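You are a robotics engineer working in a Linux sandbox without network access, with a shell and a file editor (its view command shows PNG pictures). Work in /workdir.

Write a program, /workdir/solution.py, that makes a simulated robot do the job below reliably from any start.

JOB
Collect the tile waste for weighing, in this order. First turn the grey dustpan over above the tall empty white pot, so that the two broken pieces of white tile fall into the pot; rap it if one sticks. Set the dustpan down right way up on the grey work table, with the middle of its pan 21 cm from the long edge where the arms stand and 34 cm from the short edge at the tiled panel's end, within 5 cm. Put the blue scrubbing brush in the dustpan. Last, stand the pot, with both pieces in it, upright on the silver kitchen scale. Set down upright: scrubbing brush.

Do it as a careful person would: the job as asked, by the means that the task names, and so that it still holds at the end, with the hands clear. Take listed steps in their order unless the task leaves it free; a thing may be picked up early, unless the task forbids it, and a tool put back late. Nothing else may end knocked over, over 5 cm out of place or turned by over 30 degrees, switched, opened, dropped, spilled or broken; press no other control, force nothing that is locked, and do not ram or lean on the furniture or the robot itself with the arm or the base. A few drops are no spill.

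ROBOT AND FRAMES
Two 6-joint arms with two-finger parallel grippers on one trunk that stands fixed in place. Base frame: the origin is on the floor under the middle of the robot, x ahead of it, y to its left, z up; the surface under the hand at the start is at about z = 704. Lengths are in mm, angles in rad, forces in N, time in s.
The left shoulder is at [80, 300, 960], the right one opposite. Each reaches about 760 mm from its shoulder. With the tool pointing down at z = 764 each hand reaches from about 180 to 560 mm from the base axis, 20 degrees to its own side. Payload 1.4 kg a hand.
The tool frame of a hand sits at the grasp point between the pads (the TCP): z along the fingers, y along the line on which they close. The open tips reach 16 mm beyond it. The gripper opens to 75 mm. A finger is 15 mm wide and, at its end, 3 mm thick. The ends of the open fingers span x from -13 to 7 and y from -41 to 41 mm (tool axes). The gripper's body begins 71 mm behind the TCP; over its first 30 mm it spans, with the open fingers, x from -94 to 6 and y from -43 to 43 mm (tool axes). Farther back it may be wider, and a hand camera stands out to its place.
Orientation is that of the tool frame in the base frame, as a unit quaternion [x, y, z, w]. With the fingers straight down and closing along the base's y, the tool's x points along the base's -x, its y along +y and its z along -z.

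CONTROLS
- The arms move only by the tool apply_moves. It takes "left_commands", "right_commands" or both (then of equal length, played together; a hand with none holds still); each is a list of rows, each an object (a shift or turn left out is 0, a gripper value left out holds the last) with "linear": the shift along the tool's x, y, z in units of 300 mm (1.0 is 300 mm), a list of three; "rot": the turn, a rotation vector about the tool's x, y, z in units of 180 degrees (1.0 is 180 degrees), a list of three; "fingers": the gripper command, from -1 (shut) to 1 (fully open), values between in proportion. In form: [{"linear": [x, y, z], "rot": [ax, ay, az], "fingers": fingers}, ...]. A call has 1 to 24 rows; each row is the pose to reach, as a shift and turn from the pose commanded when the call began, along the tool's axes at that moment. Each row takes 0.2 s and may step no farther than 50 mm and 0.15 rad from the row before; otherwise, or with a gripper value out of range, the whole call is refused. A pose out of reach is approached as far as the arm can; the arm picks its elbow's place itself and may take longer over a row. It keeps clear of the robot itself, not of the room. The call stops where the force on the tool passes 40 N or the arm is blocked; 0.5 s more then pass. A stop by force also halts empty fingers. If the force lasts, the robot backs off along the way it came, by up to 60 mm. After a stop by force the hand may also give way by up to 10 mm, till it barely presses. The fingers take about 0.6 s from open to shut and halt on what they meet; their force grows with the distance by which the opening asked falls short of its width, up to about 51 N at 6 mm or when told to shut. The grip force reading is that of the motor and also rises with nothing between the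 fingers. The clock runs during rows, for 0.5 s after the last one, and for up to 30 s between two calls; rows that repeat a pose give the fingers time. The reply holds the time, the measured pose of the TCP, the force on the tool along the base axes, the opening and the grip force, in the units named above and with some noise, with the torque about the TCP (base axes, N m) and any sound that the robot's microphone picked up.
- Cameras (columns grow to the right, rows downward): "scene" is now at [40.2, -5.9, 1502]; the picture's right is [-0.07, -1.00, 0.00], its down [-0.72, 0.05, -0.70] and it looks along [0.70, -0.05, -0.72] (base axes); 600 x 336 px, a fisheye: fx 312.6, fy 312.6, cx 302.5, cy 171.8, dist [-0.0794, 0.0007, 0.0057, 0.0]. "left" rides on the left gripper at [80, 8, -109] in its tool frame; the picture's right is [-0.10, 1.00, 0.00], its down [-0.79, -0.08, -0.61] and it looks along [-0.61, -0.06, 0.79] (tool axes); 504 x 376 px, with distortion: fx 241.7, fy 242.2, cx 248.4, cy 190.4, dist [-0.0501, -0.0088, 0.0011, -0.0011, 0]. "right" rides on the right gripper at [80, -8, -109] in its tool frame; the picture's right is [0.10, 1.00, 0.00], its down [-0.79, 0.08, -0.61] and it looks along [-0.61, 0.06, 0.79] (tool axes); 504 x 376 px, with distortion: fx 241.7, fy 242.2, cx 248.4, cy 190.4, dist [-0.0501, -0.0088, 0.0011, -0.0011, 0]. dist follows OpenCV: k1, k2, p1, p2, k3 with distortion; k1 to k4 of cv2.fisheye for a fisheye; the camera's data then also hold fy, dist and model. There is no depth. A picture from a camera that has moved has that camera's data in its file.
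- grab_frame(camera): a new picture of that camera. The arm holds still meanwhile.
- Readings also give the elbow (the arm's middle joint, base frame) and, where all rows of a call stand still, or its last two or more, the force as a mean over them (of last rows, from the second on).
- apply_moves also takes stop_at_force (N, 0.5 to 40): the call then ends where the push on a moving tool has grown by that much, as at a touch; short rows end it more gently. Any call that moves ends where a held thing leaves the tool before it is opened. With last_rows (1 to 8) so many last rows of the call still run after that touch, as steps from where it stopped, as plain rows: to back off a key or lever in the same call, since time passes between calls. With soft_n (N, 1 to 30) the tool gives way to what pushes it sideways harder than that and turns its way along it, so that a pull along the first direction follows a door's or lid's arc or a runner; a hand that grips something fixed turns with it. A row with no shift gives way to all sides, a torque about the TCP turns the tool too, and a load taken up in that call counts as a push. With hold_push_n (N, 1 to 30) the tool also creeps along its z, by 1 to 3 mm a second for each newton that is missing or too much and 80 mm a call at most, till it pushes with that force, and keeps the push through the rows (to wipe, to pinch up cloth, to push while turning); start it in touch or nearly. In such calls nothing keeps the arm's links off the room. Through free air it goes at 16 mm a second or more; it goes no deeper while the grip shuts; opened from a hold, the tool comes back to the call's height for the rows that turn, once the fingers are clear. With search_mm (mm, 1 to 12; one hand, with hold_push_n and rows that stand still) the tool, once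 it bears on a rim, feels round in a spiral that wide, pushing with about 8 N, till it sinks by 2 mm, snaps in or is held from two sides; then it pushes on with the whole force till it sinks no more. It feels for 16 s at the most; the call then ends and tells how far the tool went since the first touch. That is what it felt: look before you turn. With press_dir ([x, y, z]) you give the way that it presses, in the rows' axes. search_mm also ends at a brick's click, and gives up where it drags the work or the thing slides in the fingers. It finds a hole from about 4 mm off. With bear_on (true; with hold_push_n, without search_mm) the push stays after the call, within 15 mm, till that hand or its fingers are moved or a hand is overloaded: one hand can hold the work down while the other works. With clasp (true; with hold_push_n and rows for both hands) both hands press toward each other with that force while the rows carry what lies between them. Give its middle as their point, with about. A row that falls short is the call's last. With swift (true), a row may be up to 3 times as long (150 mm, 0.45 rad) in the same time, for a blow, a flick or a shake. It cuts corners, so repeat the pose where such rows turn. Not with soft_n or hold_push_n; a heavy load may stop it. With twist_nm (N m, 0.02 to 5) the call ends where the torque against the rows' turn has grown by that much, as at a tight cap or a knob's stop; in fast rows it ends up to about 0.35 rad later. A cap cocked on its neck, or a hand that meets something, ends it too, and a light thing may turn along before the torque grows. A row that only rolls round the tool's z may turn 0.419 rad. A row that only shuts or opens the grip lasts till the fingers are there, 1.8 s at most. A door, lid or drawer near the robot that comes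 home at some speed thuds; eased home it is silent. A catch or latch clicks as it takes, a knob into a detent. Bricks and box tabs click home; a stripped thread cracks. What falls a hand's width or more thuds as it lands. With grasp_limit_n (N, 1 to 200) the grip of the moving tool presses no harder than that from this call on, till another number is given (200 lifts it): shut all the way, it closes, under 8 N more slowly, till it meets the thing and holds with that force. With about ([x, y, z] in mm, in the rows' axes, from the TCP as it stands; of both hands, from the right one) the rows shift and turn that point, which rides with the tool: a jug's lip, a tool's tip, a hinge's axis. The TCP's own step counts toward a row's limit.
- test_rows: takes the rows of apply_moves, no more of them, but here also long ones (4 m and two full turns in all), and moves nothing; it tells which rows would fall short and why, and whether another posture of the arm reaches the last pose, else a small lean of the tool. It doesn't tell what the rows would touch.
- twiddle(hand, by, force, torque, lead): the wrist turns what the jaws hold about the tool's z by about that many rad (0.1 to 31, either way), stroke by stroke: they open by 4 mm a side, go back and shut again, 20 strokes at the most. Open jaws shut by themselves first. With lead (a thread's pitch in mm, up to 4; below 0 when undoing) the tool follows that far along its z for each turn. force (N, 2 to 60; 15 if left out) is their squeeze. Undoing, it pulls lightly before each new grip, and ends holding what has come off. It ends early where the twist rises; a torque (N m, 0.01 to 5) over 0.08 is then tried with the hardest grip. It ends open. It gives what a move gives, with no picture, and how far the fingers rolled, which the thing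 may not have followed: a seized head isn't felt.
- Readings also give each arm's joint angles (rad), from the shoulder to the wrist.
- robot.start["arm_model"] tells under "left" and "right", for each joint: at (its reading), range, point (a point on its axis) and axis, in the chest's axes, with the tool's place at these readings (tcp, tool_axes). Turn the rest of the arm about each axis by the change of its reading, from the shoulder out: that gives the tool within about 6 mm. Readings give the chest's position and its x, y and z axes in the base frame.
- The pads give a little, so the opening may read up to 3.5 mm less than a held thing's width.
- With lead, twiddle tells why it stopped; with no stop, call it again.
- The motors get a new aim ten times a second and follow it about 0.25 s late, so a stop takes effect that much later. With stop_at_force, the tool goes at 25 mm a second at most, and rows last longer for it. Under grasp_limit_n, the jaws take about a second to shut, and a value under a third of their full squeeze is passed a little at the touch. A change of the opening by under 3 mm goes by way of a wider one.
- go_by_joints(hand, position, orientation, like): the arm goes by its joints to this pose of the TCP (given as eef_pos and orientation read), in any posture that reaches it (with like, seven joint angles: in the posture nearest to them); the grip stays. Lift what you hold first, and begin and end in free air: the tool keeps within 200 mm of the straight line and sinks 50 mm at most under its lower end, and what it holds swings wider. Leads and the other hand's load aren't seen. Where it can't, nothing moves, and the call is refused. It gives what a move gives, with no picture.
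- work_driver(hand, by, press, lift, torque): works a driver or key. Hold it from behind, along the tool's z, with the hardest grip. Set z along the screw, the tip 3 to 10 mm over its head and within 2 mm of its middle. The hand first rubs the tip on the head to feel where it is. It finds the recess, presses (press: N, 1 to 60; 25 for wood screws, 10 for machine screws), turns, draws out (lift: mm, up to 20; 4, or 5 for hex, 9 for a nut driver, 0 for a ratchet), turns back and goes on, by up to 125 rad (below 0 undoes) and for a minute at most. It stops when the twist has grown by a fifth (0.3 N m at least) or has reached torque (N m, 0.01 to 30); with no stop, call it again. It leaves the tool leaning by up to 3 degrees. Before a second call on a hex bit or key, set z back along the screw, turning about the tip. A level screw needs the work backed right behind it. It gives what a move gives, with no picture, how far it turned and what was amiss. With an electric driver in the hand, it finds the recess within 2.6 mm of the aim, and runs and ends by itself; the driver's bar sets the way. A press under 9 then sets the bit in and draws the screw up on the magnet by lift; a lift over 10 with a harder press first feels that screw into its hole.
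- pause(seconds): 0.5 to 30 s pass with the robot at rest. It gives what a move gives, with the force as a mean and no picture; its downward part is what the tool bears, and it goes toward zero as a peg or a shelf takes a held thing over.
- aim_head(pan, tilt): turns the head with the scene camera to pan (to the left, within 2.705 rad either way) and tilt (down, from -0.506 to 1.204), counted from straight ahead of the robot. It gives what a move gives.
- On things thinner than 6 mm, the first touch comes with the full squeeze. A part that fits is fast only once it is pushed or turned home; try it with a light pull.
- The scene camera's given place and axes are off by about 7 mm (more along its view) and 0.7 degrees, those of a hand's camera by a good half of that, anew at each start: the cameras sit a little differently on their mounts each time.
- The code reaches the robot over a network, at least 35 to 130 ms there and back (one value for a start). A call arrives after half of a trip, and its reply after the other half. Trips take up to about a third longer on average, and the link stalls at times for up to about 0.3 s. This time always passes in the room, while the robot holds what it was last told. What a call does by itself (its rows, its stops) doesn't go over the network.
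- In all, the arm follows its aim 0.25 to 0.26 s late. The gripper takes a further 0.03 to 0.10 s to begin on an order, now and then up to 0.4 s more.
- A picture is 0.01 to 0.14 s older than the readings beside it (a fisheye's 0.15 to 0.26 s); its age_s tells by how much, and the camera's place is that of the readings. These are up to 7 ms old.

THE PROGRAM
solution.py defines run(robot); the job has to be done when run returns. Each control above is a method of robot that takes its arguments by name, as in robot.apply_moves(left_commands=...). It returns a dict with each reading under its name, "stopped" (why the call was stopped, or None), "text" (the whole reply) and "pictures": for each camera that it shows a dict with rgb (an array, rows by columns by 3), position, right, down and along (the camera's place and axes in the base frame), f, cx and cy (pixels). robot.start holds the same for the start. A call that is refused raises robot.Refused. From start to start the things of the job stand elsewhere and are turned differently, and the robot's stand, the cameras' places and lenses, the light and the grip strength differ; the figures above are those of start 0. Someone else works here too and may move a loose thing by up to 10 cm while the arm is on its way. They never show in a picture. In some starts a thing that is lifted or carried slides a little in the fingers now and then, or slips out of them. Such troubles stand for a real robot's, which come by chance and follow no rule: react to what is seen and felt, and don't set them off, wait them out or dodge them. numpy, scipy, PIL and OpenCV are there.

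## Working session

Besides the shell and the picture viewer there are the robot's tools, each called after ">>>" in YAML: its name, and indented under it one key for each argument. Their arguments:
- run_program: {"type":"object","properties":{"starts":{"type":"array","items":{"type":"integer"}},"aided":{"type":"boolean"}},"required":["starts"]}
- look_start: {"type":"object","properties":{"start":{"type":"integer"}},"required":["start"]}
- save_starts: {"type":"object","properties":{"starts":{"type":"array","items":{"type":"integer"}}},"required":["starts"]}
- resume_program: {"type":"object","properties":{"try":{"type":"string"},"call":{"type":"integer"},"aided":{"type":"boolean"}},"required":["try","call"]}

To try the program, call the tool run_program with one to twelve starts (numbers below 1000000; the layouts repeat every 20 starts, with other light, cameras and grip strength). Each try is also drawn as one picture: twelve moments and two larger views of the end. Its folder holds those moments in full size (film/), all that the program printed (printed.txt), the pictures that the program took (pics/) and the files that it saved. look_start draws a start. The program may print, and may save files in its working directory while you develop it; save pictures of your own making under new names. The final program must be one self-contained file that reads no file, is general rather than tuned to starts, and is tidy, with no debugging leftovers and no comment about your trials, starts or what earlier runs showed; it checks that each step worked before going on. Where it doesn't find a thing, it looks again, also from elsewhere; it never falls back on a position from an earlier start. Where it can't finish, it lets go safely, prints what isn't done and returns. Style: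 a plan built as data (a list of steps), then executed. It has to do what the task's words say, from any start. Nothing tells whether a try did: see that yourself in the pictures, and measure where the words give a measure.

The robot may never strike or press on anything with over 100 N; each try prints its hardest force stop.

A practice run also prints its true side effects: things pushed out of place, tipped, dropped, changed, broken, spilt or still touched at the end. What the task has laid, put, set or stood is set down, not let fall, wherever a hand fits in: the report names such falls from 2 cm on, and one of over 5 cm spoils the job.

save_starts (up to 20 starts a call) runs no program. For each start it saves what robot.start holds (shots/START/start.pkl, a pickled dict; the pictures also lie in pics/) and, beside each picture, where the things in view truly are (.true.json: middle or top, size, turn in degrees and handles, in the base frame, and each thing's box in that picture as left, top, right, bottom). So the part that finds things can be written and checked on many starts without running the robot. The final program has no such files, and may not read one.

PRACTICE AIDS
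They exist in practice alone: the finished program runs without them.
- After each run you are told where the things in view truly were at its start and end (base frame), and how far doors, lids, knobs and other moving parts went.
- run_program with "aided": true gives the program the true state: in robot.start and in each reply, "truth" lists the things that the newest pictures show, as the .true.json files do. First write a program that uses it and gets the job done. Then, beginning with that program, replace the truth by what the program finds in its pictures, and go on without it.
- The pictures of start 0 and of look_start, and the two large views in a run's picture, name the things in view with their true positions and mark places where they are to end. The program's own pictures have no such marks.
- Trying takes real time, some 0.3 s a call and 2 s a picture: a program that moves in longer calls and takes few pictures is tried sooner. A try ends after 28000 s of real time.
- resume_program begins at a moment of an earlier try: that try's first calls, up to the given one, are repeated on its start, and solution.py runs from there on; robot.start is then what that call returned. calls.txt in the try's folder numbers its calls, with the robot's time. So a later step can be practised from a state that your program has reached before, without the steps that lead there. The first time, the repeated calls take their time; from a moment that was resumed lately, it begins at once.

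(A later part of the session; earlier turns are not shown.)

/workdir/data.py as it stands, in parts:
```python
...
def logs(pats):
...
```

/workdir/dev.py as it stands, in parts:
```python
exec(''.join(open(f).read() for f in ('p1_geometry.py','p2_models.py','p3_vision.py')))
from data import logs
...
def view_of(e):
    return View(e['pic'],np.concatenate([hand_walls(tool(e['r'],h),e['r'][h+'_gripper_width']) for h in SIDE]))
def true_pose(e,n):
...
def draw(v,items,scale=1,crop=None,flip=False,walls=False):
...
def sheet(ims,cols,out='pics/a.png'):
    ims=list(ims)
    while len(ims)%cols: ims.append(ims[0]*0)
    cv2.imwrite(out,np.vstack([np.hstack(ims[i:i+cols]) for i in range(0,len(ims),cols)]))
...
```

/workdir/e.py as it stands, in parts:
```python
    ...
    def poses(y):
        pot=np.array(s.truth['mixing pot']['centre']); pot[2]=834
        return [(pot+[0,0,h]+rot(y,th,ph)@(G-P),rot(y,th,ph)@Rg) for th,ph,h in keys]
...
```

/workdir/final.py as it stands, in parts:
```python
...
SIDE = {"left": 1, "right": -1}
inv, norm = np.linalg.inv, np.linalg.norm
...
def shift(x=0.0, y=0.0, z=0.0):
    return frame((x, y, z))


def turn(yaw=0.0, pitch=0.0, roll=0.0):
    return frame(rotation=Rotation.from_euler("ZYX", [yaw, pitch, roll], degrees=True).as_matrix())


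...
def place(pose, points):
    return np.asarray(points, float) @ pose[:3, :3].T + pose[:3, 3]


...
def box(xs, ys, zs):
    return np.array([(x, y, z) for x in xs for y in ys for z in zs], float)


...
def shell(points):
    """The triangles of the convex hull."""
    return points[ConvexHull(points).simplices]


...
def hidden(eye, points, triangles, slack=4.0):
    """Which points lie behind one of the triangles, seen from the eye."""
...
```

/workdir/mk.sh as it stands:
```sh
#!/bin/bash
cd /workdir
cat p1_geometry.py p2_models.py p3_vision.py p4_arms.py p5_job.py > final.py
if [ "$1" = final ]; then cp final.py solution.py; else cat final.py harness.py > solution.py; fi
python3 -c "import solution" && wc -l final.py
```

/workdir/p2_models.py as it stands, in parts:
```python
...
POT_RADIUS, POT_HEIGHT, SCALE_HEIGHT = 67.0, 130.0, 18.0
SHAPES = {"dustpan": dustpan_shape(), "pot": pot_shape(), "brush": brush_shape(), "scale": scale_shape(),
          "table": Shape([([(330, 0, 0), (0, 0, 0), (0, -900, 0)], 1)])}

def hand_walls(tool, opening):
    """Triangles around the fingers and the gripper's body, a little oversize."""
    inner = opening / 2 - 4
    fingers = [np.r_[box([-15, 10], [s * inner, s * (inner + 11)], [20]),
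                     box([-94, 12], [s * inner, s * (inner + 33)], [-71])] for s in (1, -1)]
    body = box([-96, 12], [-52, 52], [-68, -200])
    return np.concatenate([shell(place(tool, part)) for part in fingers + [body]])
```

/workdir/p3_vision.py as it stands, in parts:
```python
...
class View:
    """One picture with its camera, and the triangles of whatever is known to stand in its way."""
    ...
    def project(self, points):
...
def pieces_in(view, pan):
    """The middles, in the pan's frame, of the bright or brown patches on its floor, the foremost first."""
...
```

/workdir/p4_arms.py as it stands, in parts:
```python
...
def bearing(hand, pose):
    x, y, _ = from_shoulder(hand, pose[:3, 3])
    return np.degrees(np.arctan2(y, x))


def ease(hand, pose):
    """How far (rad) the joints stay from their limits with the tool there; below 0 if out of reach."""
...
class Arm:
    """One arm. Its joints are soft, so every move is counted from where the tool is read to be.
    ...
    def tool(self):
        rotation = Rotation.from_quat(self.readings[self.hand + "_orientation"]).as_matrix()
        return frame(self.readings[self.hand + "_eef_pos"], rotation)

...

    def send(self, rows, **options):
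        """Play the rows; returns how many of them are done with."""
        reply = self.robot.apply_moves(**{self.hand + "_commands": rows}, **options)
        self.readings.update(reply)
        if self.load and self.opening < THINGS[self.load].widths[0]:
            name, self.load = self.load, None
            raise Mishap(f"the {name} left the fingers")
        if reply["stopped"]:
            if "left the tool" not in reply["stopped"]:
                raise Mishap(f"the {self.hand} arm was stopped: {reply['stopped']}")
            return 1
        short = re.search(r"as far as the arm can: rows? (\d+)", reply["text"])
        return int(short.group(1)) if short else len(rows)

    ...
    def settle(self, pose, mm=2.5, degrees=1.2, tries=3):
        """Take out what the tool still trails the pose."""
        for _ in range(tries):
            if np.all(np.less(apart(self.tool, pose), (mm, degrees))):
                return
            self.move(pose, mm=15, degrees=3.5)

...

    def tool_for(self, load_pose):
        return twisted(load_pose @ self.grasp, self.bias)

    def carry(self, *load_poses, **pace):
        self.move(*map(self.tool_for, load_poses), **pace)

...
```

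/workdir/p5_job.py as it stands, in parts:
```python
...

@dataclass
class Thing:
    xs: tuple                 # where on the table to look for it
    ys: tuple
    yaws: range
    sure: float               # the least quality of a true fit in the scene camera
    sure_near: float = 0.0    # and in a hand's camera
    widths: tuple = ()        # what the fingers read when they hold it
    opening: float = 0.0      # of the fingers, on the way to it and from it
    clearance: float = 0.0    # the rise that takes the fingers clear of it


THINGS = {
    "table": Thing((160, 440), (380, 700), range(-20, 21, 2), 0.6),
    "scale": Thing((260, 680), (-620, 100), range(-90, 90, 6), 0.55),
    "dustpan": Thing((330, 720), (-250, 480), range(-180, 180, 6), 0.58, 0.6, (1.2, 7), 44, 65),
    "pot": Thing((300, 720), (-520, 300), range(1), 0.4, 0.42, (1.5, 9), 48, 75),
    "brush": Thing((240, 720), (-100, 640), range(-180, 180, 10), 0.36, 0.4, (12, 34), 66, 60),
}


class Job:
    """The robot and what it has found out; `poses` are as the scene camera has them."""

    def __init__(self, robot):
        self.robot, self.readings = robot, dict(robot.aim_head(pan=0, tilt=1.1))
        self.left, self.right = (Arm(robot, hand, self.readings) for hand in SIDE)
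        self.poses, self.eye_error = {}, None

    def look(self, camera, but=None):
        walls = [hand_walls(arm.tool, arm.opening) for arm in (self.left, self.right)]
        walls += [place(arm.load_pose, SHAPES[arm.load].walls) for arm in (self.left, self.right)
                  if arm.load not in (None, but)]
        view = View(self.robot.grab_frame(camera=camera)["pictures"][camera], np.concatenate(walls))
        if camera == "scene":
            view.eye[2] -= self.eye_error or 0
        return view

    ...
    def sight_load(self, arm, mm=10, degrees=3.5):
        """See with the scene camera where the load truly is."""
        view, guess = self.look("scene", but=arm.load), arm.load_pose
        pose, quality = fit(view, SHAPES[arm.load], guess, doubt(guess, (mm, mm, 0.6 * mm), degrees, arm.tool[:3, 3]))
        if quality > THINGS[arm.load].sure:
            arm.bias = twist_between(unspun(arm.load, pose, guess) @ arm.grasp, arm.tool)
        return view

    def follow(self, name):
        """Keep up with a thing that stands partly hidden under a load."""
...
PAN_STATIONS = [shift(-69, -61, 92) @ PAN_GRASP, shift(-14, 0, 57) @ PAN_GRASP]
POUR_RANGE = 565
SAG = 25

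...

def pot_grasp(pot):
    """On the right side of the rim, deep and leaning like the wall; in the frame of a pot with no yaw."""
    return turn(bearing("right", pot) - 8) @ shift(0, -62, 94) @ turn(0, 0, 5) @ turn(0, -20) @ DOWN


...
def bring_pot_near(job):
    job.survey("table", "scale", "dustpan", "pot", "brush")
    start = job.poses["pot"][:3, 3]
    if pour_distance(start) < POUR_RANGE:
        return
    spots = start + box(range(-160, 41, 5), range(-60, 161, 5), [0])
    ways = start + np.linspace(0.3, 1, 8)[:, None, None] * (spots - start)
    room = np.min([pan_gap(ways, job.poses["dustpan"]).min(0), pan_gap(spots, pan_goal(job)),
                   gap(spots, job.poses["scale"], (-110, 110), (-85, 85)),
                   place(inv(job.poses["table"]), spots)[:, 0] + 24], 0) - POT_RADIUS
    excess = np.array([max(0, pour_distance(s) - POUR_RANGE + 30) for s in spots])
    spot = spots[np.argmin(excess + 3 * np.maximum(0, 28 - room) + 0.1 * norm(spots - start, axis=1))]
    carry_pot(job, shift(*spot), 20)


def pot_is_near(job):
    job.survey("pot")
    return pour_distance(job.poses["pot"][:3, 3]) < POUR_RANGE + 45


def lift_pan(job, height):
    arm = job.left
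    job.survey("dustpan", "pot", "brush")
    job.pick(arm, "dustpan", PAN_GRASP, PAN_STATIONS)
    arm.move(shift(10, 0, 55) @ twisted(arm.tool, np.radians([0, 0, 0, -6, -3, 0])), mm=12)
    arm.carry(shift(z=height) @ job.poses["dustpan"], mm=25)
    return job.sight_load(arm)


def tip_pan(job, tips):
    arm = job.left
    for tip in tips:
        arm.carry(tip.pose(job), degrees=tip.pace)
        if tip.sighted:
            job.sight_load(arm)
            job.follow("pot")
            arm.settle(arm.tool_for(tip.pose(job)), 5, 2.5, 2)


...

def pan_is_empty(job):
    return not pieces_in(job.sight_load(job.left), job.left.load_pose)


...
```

```bash
cd /workdir && python3 - <<'E'
s=open('p5_job.py').read()
a=s.index("@dataclass\nclass Tip"); b=s.index("def pot_grasp")
s=s[:a]+'''@dataclass
class Tip:
    """A pose of the dustpan over the pot."""
    angles: tuple             # yaw from the arm's bearing, pitch, roll
    height: float             # of the pan's lowest corner above the rim
    pace: float               # degrees a row on the way there
    sighted: bool = False     # checked by the scene camera before going on

    def pose(self, job, spout, lift=0):
        """With this point of the pan over the pot's middle, turned aside as far as the arm's reach demands."""
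        pot, (yaw, pitch, roll) = job.poses["pot"], self.angles
        options = []
        for aside in range(-16, 17, 4):
            for steeper in range(-9, 10, 3) if roll > 100 else [0]:
                pan = turn(bearing("left", pot) + yaw + aside, pitch + steeper, roll) @ inv(shift(*spout))
                low = place(pan, SHAPES["dustpan"].walls)[..., 2].min()
                pan = shift(*pot[:3, 3]) @ shift(z=POT_HEIGHT + self.height + lift - low) @ pan
                comfort = min(0.3, ease("left", shift(z=SAG) @ job.left.tool_for(pan)))
                options.append((comfort - 0.004 * abs(aside) - 0.008 * abs(steeper), pan))
        return max(options, key=lambda option: option[0])[1]


# What lies on the lip slides off as the pan tilts. What the lip's ridge holds back
# gathers at the right wall, and drops from there as the pan turns over.
TILT = [Tip((15, 1, 0), 38, 5, True), Tip((15, 12, 0), 28, 3, True), Tip((15, 30, 0), 16, 1.2), Tip((10, 12, 0), 35, 3)]
GATHER = [Tip((2, 10, 30), 40, 3), Tip((-6, 10, 52), 40, 3, True)]
TURN_OVER = [Tip((-12, 12, 72), 28, 3, True), Tip((-9, 15, 87), 22, 2.5, True), Tip((-4, 18, 96), 20, 1.5),
             Tip((0, 22, 103), 20, 1), Tip((3, 26, 110), 20, 1), Tip((6, 35, 118), 22, 2)]


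'''+s[b:]
a=s.index("def tip_pan"); b=s.index("def pan_is_empty")
s=s[:a]+'''def tip_pan(job, tips, spout):
    arm = job.left
    for tip in tips:
        arm.carry(tip.pose(job, spout), degrees=tip.pace)
        if tip.sighted:
            job.sight_load(arm)
            job.follow("pot")
            arm.settle(arm.tool_for(tip.pose(job, spout)), 5, 2, 2)


def pieces_held(job):
    return pieces_in(job.sight_load(job.left), job.left.load_pose)


def empty_pan(job):
    arm = job.left
    stuck = arm.load is not None
    if not stuck:
        lift_pan(job, POT_HEIGHT + 45)
    foremost = pieces_held(job)[:1] or [(0, -36, 0)]
    job.follow("pot")
    tip_pan(job, TILT, (150, foremost[0][1] - 4, 0))
    tip_pan(job, GATHER, (88, -122, 10))
    spout = (np.mean(pieces_held(job) or [(63, 0, 0)], 0)[0] + 25, -122, 42)
    tip_pan(job, TURN_OVER, spout)
    if stuck:
        arm.rap()
    back = [tip.pose(job, spout, min(5 * k, 15)) for k, tip in enumerate((GATHER + TURN_OVER)[::-1])]
    arm.carry(*back[1:], TILT[0].pose(job, (150, -80, 0), 15), mm=35, degrees=6)


'''+s[b:]
s=s.replace("return not pieces_in(job.sight_load(job.left), job.left.load_pose)","return not pieces_held(job)")
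s=s.replace("    return job.sight_load(arm)\n\n\ndef tip_pan","\n\ndef tip_pan")
s=s.replace("POUR_RANGE = 565\nSAG = 25","POUR_RANGE = 590\nSAG = 15").replace("POUR_RANGE + 30","POUR_RANGE + 25").replace("POUR_RANGE + 45","POUR_RANGE + 35")
s=s.replace("walls = [hand_walls(arm.tool, arm.opening) for arm in (self.left, self.right)]","walls = [arm.walls() for arm in (self.left, self.right)]")
open('p5_job.py','w').write(s)

s=open('p4_arms.py').read()
s=s.replace('''    def send(self''','''    def walls(self):
        """Triangles around the arm and its hand, a little oversize."""
        inner = self.opening / 2 - 4
        fingers = [np.r_[box([-15, 10], [s * inner, s * (inner + 11)], [20]),
                         box([-94, 12], [s * inner, s * (inner + 33)], [-71])] for s in (1, -1)]
        hand = [place(self.tool, part) for part in fingers + [box([-96, 12], [-52, 52], [-68, -200])]]
        shoulder, elbow = np.array([80, 300 * SIDE[self.hand], 960]), np.array(self.readings[self.hand + "_elbow"])
        wrist, block = place(self.tool, (-43.5, 0, -200)), box(*[(-48, 48)] * 3)
        limbs = [np.r_[a + block, b + block] for a, b in ((shoulder, elbow), (elbow, wrist))]
        return np.concatenate([shell(part) for part in hand + limbs])

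    def send(self''')
s=s.replace('''    def tool_for(''','''    def rap(self):
        """A few sharp strokes, to jolt loose what sticks to the load."""
        stroke = self.tool[:3, :3].T @ (-0.08, 0, 0.04)
        self.send([{"linear": list(stroke * k)} for k in (1, 0, 0) * 3], swift=True)

    def tool_for(''')
open('p4_arms.py','w').write(s)
s=open('p2_models.py').read()
s=s[:s.index("\n\ndef hand_walls")]
open('p2_models.py','w').write(s)
s=open('dev.py').read()
s=s.replace("'p3_vision.py')","'p3_vision.py','p4_arms.py','p5_job.py')").replace("View(e['pic'],np.concatenate([hand_walls(tool(e['r'],h),e['r'][h+'_gripper_width']) for h in SIDE]))","View(e['pic'],np.concatenate([Arm(None,h,e['r']).walls() for h in SIDE]))")
open('dev.py','w').write(s)
E
./mk.sh; python3 - <<'E'
from dev import *
ims=[]
for e in logs(['022_start43']):
    if e['cam']=='scene' and 'sight' in e['tag']:
        v=view_of(e); v.eye=e['eye']
        G=np.stack(np.meshgrid(np.arange(200,1200,6.),np.arange(-900,900,6.),[704]),-1).reshape(-1,3)
        im=draw(v,[],1); 
        for u in v.project(G[hidden(v.eye,G,v.blockers,0)]): cv2.circle(im,tuple(u.astype(int)),0,(0,0,255),-1)
        ims.append(im[20:300,60:520])
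sheet(ims[:12],4)
E
```

```text
866 final.py
```

>>> run_program:
  starts: [45,63,77,90]
  aided: true

```text
start 45: the program ran to its end; ended at 170 s after 112 calls; force stops 0; side effects: none; picture: runs/023_start45/film.png
truly, at the start (base frame, mm): dustpan middle [442.0, 256.0, 736.0], turned 0.0 degrees; mixing pot middle [429.0, -19.0, 769.0], turned -42.0 degrees; broken tile piece middle [550.0, 213.0, 714.0], turned -90.0 degrees; broken tile piece middle [462.0, 221.0, 711.0], turned -90.0 degrees; work table front strip top [380.0, -20.0, 704.0], turned -90.0 degrees; scrubbing brush middle [503.0, 505.0, 746.0], turned 85.0 degrees; dustpan top [480.0, 256.0, 709.0], turned 0.0 degrees; kitchen scale pan top [398.0, -214.0, 722.0], turned -90.0 degrees; kitchen scale middle [380.0, -214.0, 713.0], turned -90.0 degrees; kitchen scale tare button middle [294.0, -269.0, 723.0], slid to -0.0 (shut 0.0, open 2.0); rubber mallet middle [600.0, -124.0, 733.0], turned -87.0 degrees; tiling sponge middle [630.0, 475.0, 727.0]; notched spreader middle [600.0, -574.0, 739.0], turned -86.0 degrees; suction lifter middle [380.0, -690.0, 760.0], turned -90.0 degrees
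truly, at the end (base frame, mm): dustpan middle [424.0, 244.0, 736.0], turned 0.0 degrees; mixing pot middle [410.0, -219.0, 787.0], turned -71.0 degrees; broken tile piece middle [416.0, -208.0, 737.0], turned -65.0 degrees; work table front strip top [380.0, -20.0, 704.0], turned -90.0 degrees; scrubbing brush middle [466.0, 245.0, 750.0], turned 88.0 degrees; dustpan top [461.0, 244.0, 709.0], turned 0.0 degrees; lifter lever middle [359.0, -690.0, 766.0], turned to 48.0 degrees (shut 48.0, open 0.0); suction lifter middle [380.0, -690.0, 760.0], turned -90.0 degrees; grout float middle [380.0, -870.0, 739.0], turned -98.0 degrees; notched spreader middle [600.0, -574.0, 739.0], turned -86.0 degrees
truly, parts that move: kitchen scale tare button slides from 0 (shut) to 2 (open) mm: -0 at the start, -0 to -0 on the way, -0 at the end; lifter lever turns from 48 (shut) to 0 (open) degrees: 48 at the start, 48 to 48 on the way, 48 at the end
Done.

start 63: the program ran to its end; ended at 223 s after 155 calls; force stops 0; side effects: none; picture: runs/023_start63/film.png
truly, at the start (base frame, mm): dustpan middle [542.0, 15.0, 736.0], turned 0.0 degrees; mixing pot middle [500.0, -222.0, 769.0], turned 32.0 degrees; broken tile piece middle [650.0, -28.0, 714.0], turned -90.0 degrees; broken tile piece middle [562.0, -20.0, 711.0], turned -90.0 degrees; work table front strip top [480.0, -120.0, 704.0], turned -90.0 degrees; scrubbing brush middle [478.0, 392.0, 746.0], turned -26.0 degrees; dustpan top [580.0, 15.0, 709.0], turned 0.0 degrees; kitchen scale pan top [498.0, -455.0, 722.0], turned -90.0 degrees; kitchen scale middle [480.0, -455.0, 713.0], turned -90.0 degrees; kitchen scale tare button middle [394.0, -510.0, 723.0], slid to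 -0.0 (shut 0.0, open 2.0); tiling sponge middle [730.0, 375.0, 727.0]; rubber mallet middle [700.0, -365.0, 733.0], turned -87.0 degrees
truly, at the end (base frame, mm): dustpan middle [527.0, 140.0, 736.0], turned -1.0 degrees; mixing pot middle [512.0, -468.0, 787.0], turned -16.0 degrees; work table front strip top [480.0, -120.0, 704.0], turned -90.0 degrees; scrubbing brush middle [568.0, 138.0, 750.0], turned -75.0 degrees; dustpan top [565.0, 140.0, 709.0], turned -1.0 degrees; kitchen scale pan top [498.0, -455.0, 722.0], turned -90.0 degrees; kitchen scale tare button middle [394.0, -510.0, 723.0], slid to -0.0 (shut 0.0, open 2.0); kitchen scale middle [480.0, -455.0, 713.0], turned -90.0 degrees; lifter lever middle [459.0, -790.0, 766.0], turned to 48.0 degrees (shut 48.0, open 0.0); suction lifter middle [480.0, -790.0, 760.0], turned -90.0 degrees
truly, parts that move: kitchen scale tare button slides from 0 (shut) to 2 (open) mm: -0 at the start, -0 to -0 on the way, -0 at the end; lifter lever turns from 48 (shut) to 0 (open) degrees: 48 at the start, 48 to 48 on the way, 48 at the end
Once more: put the brush in the dustpan, as the brush is not where it was.
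Done.

start 77: the program ran to its end; ended at 198 s after 137 calls; force stops 0; side effects: none; picture: runs/023_start77/film.png
truly, at the start (base frame, mm): dustpan middle [492.0, 136.0, 736.0], turned 0.0 degrees; mixing pot middle [488.0, -117.0, 769.0], turned 79.0 degrees; broken tile piece middle [600.0, 93.0, 714.0], turned -90.0 degrees; broken tile piece middle [512.0, 101.0, 711.0], turned -90.0 degrees; work table front strip top [430.0, -70.0, 704.0], turned -90.0 degrees; scrubbing brush middle [492.0, 430.0, 746.0], turned 168.0 degrees; dustpan top [530.0, 136.0, 709.0], turned 0.0 degrees; kitchen scale pan top [448.0, -334.0, 722.0], turned -90.0 degrees; kitchen scale middle [430.0, -334.0, 713.0], turned -90.0 degrees; kitchen scale tare button middle [344.0, -389.0, 723.0], slid to -0.0 (shut 0.0, open 2.0); rubber mallet middle [650.0, -244.0, 733.0], turned -87.0 degrees; tiling sponge middle [680.0, 425.0, 727.0]; notched spreader middle [650.0, -624.0, 739.0], turned -86.0 degrees
truly, at the end (base frame, mm): dustpan middle [468.0, 187.0, 736.0], turned 0.0 degrees; mixing pot middle [457.0, -341.0, 787.0], turned 39.0 degrees; work table front strip top [430.0, -70.0, 704.0], turned -90.0 degrees; scrubbing brush middle [506.0, 185.0, 750.0], turned 91.0 degrees; dustpan top [506.0, 187.0, 709.0], turned 0.0 degrees; lifter lever middle [409.0, -740.0, 766.0], turned to 48.0 degrees (shut 48.0, open 0.0); suction lifter middle [430.0, -740.0, 760.0], turned -90.0 degrees; kitchen scale middle [430.0, -334.0, 713.0], turned -90.0 degrees
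truly, parts that move: kitchen scale tare button slides from 0 (shut) to 2 (open) mm: -0 at the start, -0 to -0 on the way, -0 at the end; lifter lever turns from 48 (shut) to 0 (open) degrees: 48 at the start, 48 to 48 on the way, 48 at the end
Done.

start 90: the program ran to its end; ended at 260 s after 177 calls; force stops 0; side effects: none; picture: runs/023_start90/film.png
truly, at the start (base frame, mm): dustpan middle [492.0, 84.0, 736.0], turned 0.0 degrees; mixing pot middle [493.0, -184.0, 769.0], turned -103.0 degrees; broken tile piece middle [600.0, 41.0, 714.0], turned -90.0 degrees; broken tile piece middle [512.0, 49.0, 711.0], turned -90.0 degrees; work table front strip top [430.0, -120.0, 704.0], turned -90.0 degrees; scrubbing brush middle [445.0, 402.0, 746.0], turned -156.0 degrees; dustpan top [530.0, 84.0, 709.0], turned 0.0 degrees; kitchen scale pan top [448.0, -386.0, 722.0], turned -90.0 degrees; kitchen scale middle [430.0, -386.0, 713.0], turned -90.0 degrees; kitchen scale tare button middle [344.0, -441.0, 723.0], slid to -0.0 (shut 0.0, open 2.0); rubber mallet middle [650.0, -296.0, 733.0], turned -87.0 degrees; tiling sponge middle [680.0, 375.0, 727.0]
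truly, at the end (base frame, mm): dustpan middle [478.0, 142.0, 736.0], turned 0.0 degrees; mixing pot middle [454.0, -393.0, 787.0], turned -125.0 degrees; broken tile piece middle [477.0, -429.0, 757.0], turned -100.0 degrees; broken tile piece middle [638.0, -69.0, 708.0], turned 70.0 degrees; work table front strip top [430.0, -120.0, 704.0], turned -90.0 degrees; scrubbing brush middle [510.0, 137.0, 750.0], turned -105.0 degrees; dustpan top [516.0, 142.0, 709.0], turned 0.0 degrees; kitchen scale pan top [448.0, -386.0, 722.0], turned -90.0 degrees; kitchen scale tare button middle [344.0, -441.0, 723.0], slid to -0.0 (shut 0.0, open 2.0); lifter lever middle [409.0, -790.0, 766.0], turned to 48.0 degrees (shut 48.0, open 0.0); kitchen scale middle [430.0, -386.0, 713.0], turned -90.0 degrees; suction lifter middle [430.0, -790.0, 760.0], turned -90.0 degrees
truly, parts that move: kitchen scale tare button slides from 0 (shut) to 2 (open) mm: -0 at the start, -0 to -0 on the way, -0 at the end; lifter lever turns from 48 (shut) to 0 (open) degrees: 48 at the start, 48 to 48 on the way, 48 at the end
Once more: turn the dustpan over above the pot, as the dustpan left the fingers.
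Once more: turn the dustpan over above the pot, as the dustpan left the fingers.
Done.
```

```bash
cd /workdir; ls; wc -l p*.py final.py harness.py; ls runs | tail -20
```

```text
all_truth.txt
ba1.py
cam.py
data.py
dev.py
e.py
e2.py
e3.py
e4.py
e5.py
e6.py
e7.py
final.py
harness.py
ik2.py
kin.py
lib0.py
mk.sh
mont.py
p1_geometry.py
p2_models.py
p3_vision.py
p4_arms.py
p5_job.py
pics
runs
s10.py
s2.py
s3.py
s4.py
s5.py
s6.py
s7.py
s8.py
s9.py
shots
solution.py
start0
t1.py
t2.py
t3.py
t4.py
t5.py
tru.py
x1.py
  104 p1_geometry.py
   83 p2_models.py
  169 p3_vision.py
  149 p4_arms.py
  361 p5_job.py
  866 final.py
   84 harness.py
 1816 total
013_start5
014_start0
015_start5
016_start5
017_start5
018_start0
018_start3
019_start0
019_start15
020_start5
021_start15
021_start2
021_start8
022_start28
022_start43
022_start61
023_start45
023_start63
023_start77
023_start90
```

```bash
cd /workdir; cat p1_geometry.py p2_models.py p3_vision.py
```

```text
import re
from dataclasses import dataclass

import cv2
import numpy as np
from scipy.spatial import ConvexHull
from scipy.spatial.transform import Rotation

# ---------------------------------------------------------------- frames (mm, degrees)

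TABLE_Z = 704.0
SIDE = {"left": 1, "right": -1}
inv, norm = np.linalg.inv, np.linalg.norm


def frame(position=(0, 0, 0), rotation=np.eye(3)):
    pose = np.eye(4)
    pose[:3, :3], pose[:3, 3] = rotation, position
    return pose


def shift(x=0.0, y=0.0, z=0.0):
    return frame((x, y, z))


def turn(yaw=0.0, pitch=0.0, roll=0.0):
    return frame(rotation=Rotation.from_euler("ZYX", [yaw, pitch, roll], degrees=True).as_matrix())


def on_table(x, y, yaw=0.0):
    return shift(x, y, TABLE_Z) @ turn(yaw)


def place(pose, points):
    return np.asarray(points, float) @ pose[:3, :3].T + pose[:3, 3]


def twisted(pose, twist):
    """The pose shifted and turned (rad) about its own origin, along the base axes."""
    return frame(pose[:3, 3] + twist[:3], Rotation.from_rotvec(twist[3:]).as_matrix() @ pose[:3, :3])


def twist_between(start, end):
    return np.r_[end[:3, 3] - start[:3, 3], Rotation.from_matrix(end[:3, :3] @ start[:3, :3].T).as_rotvec()]


def yaw_of(pose):
    return np.degrees(np.arctan2(pose[1, 0], pose[0, 0]))


def tilt_of(pose):
    return np.degrees(np.arccos(np.clip(pose[2, 2], -1, 1)))


def apart(a, b):
    """Distance and angle between two poses."""
    angle = Rotation.from_matrix(a[:3, :3].T @ b[:3, :3]).magnitude()
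    return norm(a[:3, 3] - b[:3, 3]), np.degrees(angle)


def unit(vectors):
    return vectors / (norm(vectors, axis=-1, keepdims=True) + 1e-9)


def box(xs, ys, zs):
    return np.array([(x, y, z) for x in xs for y in ys for z in zs], float)


def ring(radius, z, count=36):
    a = np.linspace(0, 2 * np.pi, count + 1)
    return np.c_[radius * np.cos(a), radius * np.sin(a), np.full(count + 1, z)]


def shell(points):
    """The triangles of the convex hull."""
    return points[ConvexHull(points).simplices]


def fan(polygon):
    return np.array([(polygon[0], a, b) for a, b in zip(polygon[1:], polygon[2:])], float)


def along(polyline, step):
    """Evenly spaced points on a polyline, and its direction at each."""
    polyline = np.asarray(polyline, float)
    legs = np.diff(polyline, axis=0)
    ends = np.cumsum(norm(legs, axis=1))
    count = max(1, round(ends[-1] / step))
    at = (np.arange(count) + 0.5) * ends[-1] / count
    leg = np.searchsorted(ends, at)
    tangents = unit(legs[leg])
    return polyline[leg + 1] - tangents * (ends[leg] - at)[:, None], tangents


def hidden(eye, points, triangles, slack=4.0):
    """Which points lie behind one of the triangles, seen from the eye."""
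    if not len(triangles):
        return np.zeros(len(points), bool)
    a, b, c = np.moveaxis(triangles - eye, 1, 0)
    rays = points - eye
    weights = np.stack([rays @ np.cross(b, c).T, rays @ np.cross(c, a).T, rays @ np.cross(a, b).T])
    weights /= np.einsum("ij,ij->i", a, np.cross(b, c)) + 1e-9
    beyond = weights.sum(0) > 1 + slack / norm(rays, axis=1)[:, None]
    return ((weights >= 0).all(0) & beyond).any(1)


# ---------------------------------------------------------------- shapes of the things

class Shape:
    """A thing in its own frame: its creases, the convex parts that give its outline, its walls.

    A crease is a polyline with a sign: +1 if it is brighter to its left, -1 if darker, 0 if unknown.
    """

    def __init__(self, creases=(), parts=(), walls=(), blue=False):
        self.creases, self.parts, self.blue = creases, parts, blue
        self.walls = np.concatenate(walls) if len(walls) else np.zeros((0, 3, 3))

    def edges(self, eye, step):
        """Points on the edges seen from the eye, their directions and their signs."""
        found = []
        for line, sign in self.creases:
            points, tangents = along(line, step)
            found.append(np.c_[points, tangents, np.full(len(points), sign)][~hidden(eye, points, self.walls)])
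        if self.parts:
            ahead = unit(self.parts[0].mean(0) - eye)
            across = unit(np.cross(ahead, np.eye(3)[np.abs(ahead).argmin()]))
            axes = np.c_[across, np.cross(across, ahead)]

            def flat(points):
                return (points - eye) @ axes / np.maximum((points - eye) @ ahead, 5)[:, None]

            hulls = [ConvexHull(flat(part)) for part in self.parts]
            for part, hull in zip(self.parts, hulls):
                points, tangents = along(part[np.r_[hull.vertices, hull.vertices[0]]], step)
                free = np.ones(len(points), bool)
                for other in hulls:
                    if other is not hull:
                        free &= (flat(points) @ other.equations[:, :2].T + other.equations[:, 2]).max(1) > 0
                found.append(np.c_[points, tangents, np.full(len(points), int(self.blue))][free])
        found = np.concatenate(found)
        return found[:, :3], found[:, 3:6], found[:, 6]


def dustpan_shape():
    """Origin under the middle of the pan, x toward the lip."""
    back, lip, half, high = -80, 133, 122, 46
    sides = [[(back, y, 0), (back, y, high), (-25, y, high - 1), (lip, y, 1)] for y in (half, -half)]
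    rear = box([back], [half, -half], [0, high])[[0, 1, 3, 2]]
    floor = box([back, lip], [half, -half], [1])[[0, 1, 3, 2]]
    handle = np.r_[box([back], [-10, 10], [37, 50]), box([-205], [-10, 10], [46, 60])]
    lines = [side + side[:1] for side in sides] + [rear[[1, 2]], rear[[0, 3]], floor[[2, 3]]]
    lines += [[(95, half - 3, 5), (95, 3 - half, 5)]]
    return Shape([(line, 0) for line in lines], [handle], [fan(w) for w in sides + [rear, floor]] + [shell(handle)])


def pot_shape():
    """Origin under its middle; the rim shows as a bright ring."""
    top, bottom = ring(POT_RADIUS, POT_HEIGHT), ring(54, 2)
    walls = [fan([top[i], top[i + 1], bottom[i + 1], bottom[i]]) for i in range(36)]
    return Shape([(top, 1), (ring(POT_RADIUS - 3.5, POT_HEIGHT), -1)], [np.r_[top, bottom]], walls)


def brush_shape():
    """Its blue parts; origin under its middle, x toward the pointed end."""
    plan = [(-81.5, 14), (-78, 21), (-70, 24), (20, 30), (40, 31), (60, 22), (75, 7.5), (81.5, 1)]
    back = np.array([(x, y * s, z) for x, y in plan for s in (1, -1) for z in (26, 34.5)], float)

    def section(x, z, lean):
        a = np.linspace(0, 2 * np.pi, 12, endpoint=False)
        return place(shift(x, 0, z) @ turn(0, lean), np.c_[0 * a, 11.8 * np.cos(a), 8.6 * np.sin(a)])

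    loop = [section(*s) for s in [(-68, 34, 90), (-65.5, 60, 90), (-61, 70, 135), (-51, 74.5, 0),
                                  (31, 74.5, 0), (41, 70, 45), (45.5, 60, 90), (48, 34, 90)]]
    return Shape(parts=[back] + [np.concatenate(loop[i:j]) for i, j in ((0, 3), (2, 6), (5, 8))], blue=True)


def scale_shape():
    """Origin under its middle, x away from the display."""
    corner = ring(14, SCALE_HEIGHT, 12)
    quarters = [corner[3 * i:3 * i + 4] + (96 * x, 71 * y, 0) for i, (x, y) in enumerate([(1, 1), (-1, 1), (-1, -1), (1, -1)])]
    return Shape([(np.concatenate(quarters + [quarters[0][:1]]), 1)])


POT_RADIUS, POT_HEIGHT, SCALE_HEIGHT = 67.0, 130.0, 18.0
SHAPES = {"dustpan": dustpan_shape(), "pot": pot_shape(), "brush": brush_shape(), "scale": scale_shape(),
          "table": Shape([([(330, 0, 0), (0, 0, 0), (0, -900, 0)], 1)])}


# ---------------------------------------------------------------- seeing

class View:
    """One picture with its camera, and the triangles of whatever is known to stand in its way."""

    def __init__(self, picture, blockers=()):
        axes = Rotation.from_matrix(np.c_[picture["right"], picture["down"], picture["along"]])
        self.eye, self.axes = np.array(picture["position"], float), axes.as_matrix()
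        self.focal = np.array([picture["f"], picture.get("fy", picture["f"])])
        self.centre = np.array([picture["cx"], picture["cy"]])
        self.dist, self.fisheye = np.array(picture["dist"], float), picture["model"] == "fisheye"
        self.blockers = np.reshape(blockers, (-1, 3, 3))
        self.rgb = np.asarray(picture["rgb"], np.float32)
        red, green, blue = np.moveaxis(100 * np.log(cv2.GaussianBlur(self.rgb, (0, 0), 0.7) + 12), 2, 0)
        self.tones = np.dstack([(red + green + blue) / 3, red - green, blue - green])
        self.blueness = np.clip(np.minimum(blue - green, blue - red - 10), 0, 60)[..., None]

    def project(self, points):
        x, y, z = np.moveaxis((points - self.eye) @ self.axes, -1, 0)
        k = self.dist
        if self.fisheye:
            r = np.hypot(x, y) + 1e-9
            angle = np.arctan2(r, z)
            gain = angle * np.polyval(np.r_[k[::-1], 1], angle ** 2) / r
            u, v = x * gain, y * gain
        else:
            x, y = x / np.maximum(z, 1e-3), y / np.maximum(z, 1e-3)
            r2 = np.minimum(x * x + y * y, 3.0)
            gain = np.polyval([k[4], k[1], k[0], 1], r2)
            u = x * gain + 2 * k[2] * x * y + k[3] * (r2 + 2 * x * x)
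            v = y * gain + 2 * k[3] * x * y + k[2] * (r2 + 2 * y * y)
        return np.stack([u, v], -1) * self.focal + self.centre

    def shows(self, points):
        pixels = self.project(points)
        inside = ((pixels > 2) & (pixels < np.array(self.rgb.shape[1::-1]) - 3)).all(-1)
        return inside & ~hidden(self.eye, points, self.blockers, 0)

    def sample(self, image, pixels):
        pixels = pixels.astype(np.float32)
        out = cv2.remap(image, pixels[..., 0], pixels[..., 1], cv2.INTER_LINEAR, borderMode=cv2.BORDER_REPLICATE)
        return out.reshape(pixels.shape[:2] + (-1,))

    def slopes(self, shape):
        image = self.blueness if shape.blue else self.tones
        return [cv2.Sobel(image, cv2.CV_32F, *order, scale=1 / 8) for order in ((1, 0), (0, 1))]


def edge_strength(slope_u, slope_v, normal, sign):
    """How much like an edge with this normal and sign the picture is, in percent a pixel."""
    across = slope_u * normal[..., :1] + slope_v * normal[..., 1:]
    lengthwise = slope_u * normal[..., 1:] - slope_v * normal[..., :1]
    strength = np.where(sign == 0, norm(across, axis=-1), sign * across[..., 0])
    return np.maximum(strength - 0.7 * norm(lengthwise, axis=-1), 0)


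def merit(strength, shape):
    return strength ** 2 / (strength ** 2 + (4.0 if shape.blue else 1.5) ** 2)


def left_of(directions):
    """Normals to the left of directions in a picture, whose rows run downward."""
    return unit(directions[..., ::-1] * (1, -1))


def candidates(view, shape, xs, ys, yaws, count=4):
    """The likeliest poses of a thing that stands on the table, by trying all places and turns."""
    cell, pad, bins = 4, 60 if shape is not SHAPES["table"] else 240, 24
    rows, cols = (np.arange(lo - pad * cell, hi + pad * cell, cell) for lo, hi in (xs, ys))
    size = len(rows) - 2 * pad, len(cols) - 2 * pad
    grid = np.stack(np.meshgrid(rows, cols, [TABLE_Z], indexing="ij"), -1)[:, :, 0]
    slopes, levels, maps = view.slopes(shape), {}, {}

    def response(level, heading, sign):
        if level not in levels:
            pixels = view.project(grid + (0, 0, level))
            levels[level] = [view.sample(s, pixels) for s in slopes] + list(np.gradient(pixels, axis=(0, 1)))
        if (level, heading, sign) not in maps:
            slope_u, slope_v, by_x, by_y = levels[level]
            angle = 2 * np.pi * heading / bins
            normal = left_of(by_x * np.cos(angle) + by_y * np.sin(angle))
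            score = merit(edge_strength(slope_u, slope_v, normal, sign), shape).astype(np.float32)
            maps[level, heading, sign] = cv2.blur(cv2.dilate(score, np.ones((3, 3))), (3, 3))
        return maps[level, heading, sign]

    best, best_yaw = np.zeros(size), np.zeros(size)
    for yaw in yaws:
        pose = on_table(np.mean(xs), np.mean(ys), yaw)
        points, tangents, signs = shape.edges(place(inv(pose), view.eye), 14)
        level = np.abs(tangents[:, 2]) < 0.5
        points, tangents = place(turn(yaw), points[level]), place(turn(yaw), tangents[level])
        total = np.zeros(size, np.float32)
        for (x, y, z), tangent, sign in zip(points, tangents, signs[level]):
            heading = round(np.arctan2(tangent[1], tangent[0]) / (2 * np.pi) * bins) % (bins if sign else bins // 2)
            i, j = pad + round(x / cell), pad + round(y / cell)
            total += response(15 * round(z / 15), heading, sign)[i:i + size[0], j:j + size[1]]
        total /= len(points)
        best_yaw[total > best] = yaw
        best = np.maximum(best, total)
    peaks = np.argwhere(best == cv2.dilate(best, np.ones((7, 7))))
    peaks = peaks[np.argsort(-best[tuple(peaks.T)])[:count]]
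    return [on_table(rows[i + pad], cols[j + pad], best_yaw[i, j]) for i, j in peaks]


def doubt(pose, mm=(0, 0, 0), degrees=(0, 0, 0), pivot=None):
    """The covariance of a pose that may be off by so much, turning about the pivot."""
    lever = np.zeros(3) if pivot is None else pose[:3, 3] - pivot
    moves = np.diag(np.r_[np.broadcast_to(mm, 3), np.radians(np.broadcast_to(degrees, 3))])
    moves[3:, :3] = np.cross(moves[3:, 3:], lever)
    return moves.T @ moves


def fit(view, shape, guess, covariance):
    """The pose near the guess at which the shape's edges lie best on the picture's, and how well (0 to 1)."""
    rng = np.random.default_rng(0)
    root = np.linalg.cholesky(covariance + doubt(guess, 0.1, 0.02))
    slopes, state, quality = view.slopes(shape), np.zeros(6), 0.0
    for spread in (1.0, 0.35, 0.12):
        pose = twisted(guess, root @ state)
        step = np.clip(norm(view.eye - pose[:3, 3]) / 60, 4, 7)
        local, tangents, signs = shape.edges(place(inv(pose), view.eye), step)
        seen = view.shows(place(pose, local))
        if seen.sum() < 20:
            return pose, 0.0
        local, tangents, signs = local[seen], tangents[seen], signs[seen]
        pixels = view.project(place(pose, local))
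        normals = left_of(view.project(place(pose, local + tangents)) - pixels)
        nudged = [view.project(place(twisted(guess, root @ (state + 0.01 * e)), local)) for e in np.eye(6)]
        jacobian = np.array([((p - pixels) * normals).sum(1) / 0.01 for p in nudged])

        reach = np.clip(3 * spread * norm(jacobian, axis=0).max(), 5, 70)
        offsets = np.arange(-reach, reach, 0.5)
        strip = pixels[:, None] + offsets[:, None] * normals[:, None]
        runs = [np.mean([view.sample(s, strip + k * left_of(normals)[:, None]) for k in (-1.5, 0, 1.5)], 0) for s in slopes]
        strength = edge_strength(*runs, normals[:, None], signs[:, None]).astype(np.float32)
        ridges = merit(strength, shape) * (strength >= cv2.dilate(strength, np.ones((1, 5))))
        tops = np.argsort(-ridges, axis=1)[:, :10]
        heights, gaps = np.take_along_axis(ridges, tops, 1)[..., None], (offsets - offsets[tops][..., None]) ** 2

        crowd = spread * rng.standard_normal((1500, 6)) * 1.2
        for _ in range(9):
            blur = np.maximum(0.3 * (crowd @ jacobian).std(0), 1.0)[:, None, None]
            profiles = (heights * np.exp(-gaps / (2 * blur ** 2))).max(1)
            index = np.clip(np.rint((crowd @ jacobian + reach) * 2), 0, len(offsets) - 1).astype(int)
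            match = profiles[np.arange(len(local)), index].mean(1)
            order = np.argsort(-(match - 0.006 * ((state + crowd) ** 2).sum(1)))[:75]
            elite, quality = crowd[order], match[order[0]]
            a, b, c = elite[rng.integers(len(elite), size=(3, 900))]
            crowd = np.r_[elite, a + 0.6 * (b - c)]
        state = state + elite[:10].mean(0)
    return twisted(guess, root @ state), quality


def pieces_in(view, pan):
    """The middles, in the pan's frame, of the bright or brown patches on its floor, the foremost first."""
    cell = 2.0
    grid = np.stack(np.meshgrid(np.arange(-72, 128, cell), np.arange(-116, 117, cell), [9], indexing="ij"), -1)[:, :, 0]
    points = place(pan, grid)
    clear = view.shows(points.reshape(-1, 3)) & ~hidden(place(inv(pan), view.eye), grid.reshape(-1, 3), SHAPES["dustpan"].walls)
    clear = cv2.erode(clear.reshape(grid.shape[:2]).astype(np.uint8), np.ones((5, 5))) > 0
    tones = view.sample(view.tones, view.project(points))
    tones -= np.median(tones[clear & (grid[..., 0] < 88)], 0)
    marked = clear & ((tones[..., 0] > 17) | (tones[..., 1] - tones[..., 2] > 25))
    marked = cv2.morphologyEx(marked.astype(np.uint8), cv2.MORPH_OPEN, np.ones((7, 7)))
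    count, labels = cv2.connectedComponents(marked)
    patches = [grid[labels == k] for k in range(1, count)]
    return [patch.mean(0) for patch in sorted(patches, key=lambda p: -p[:, 0].max()) if len(patch) * cell ** 2 > 700]
```

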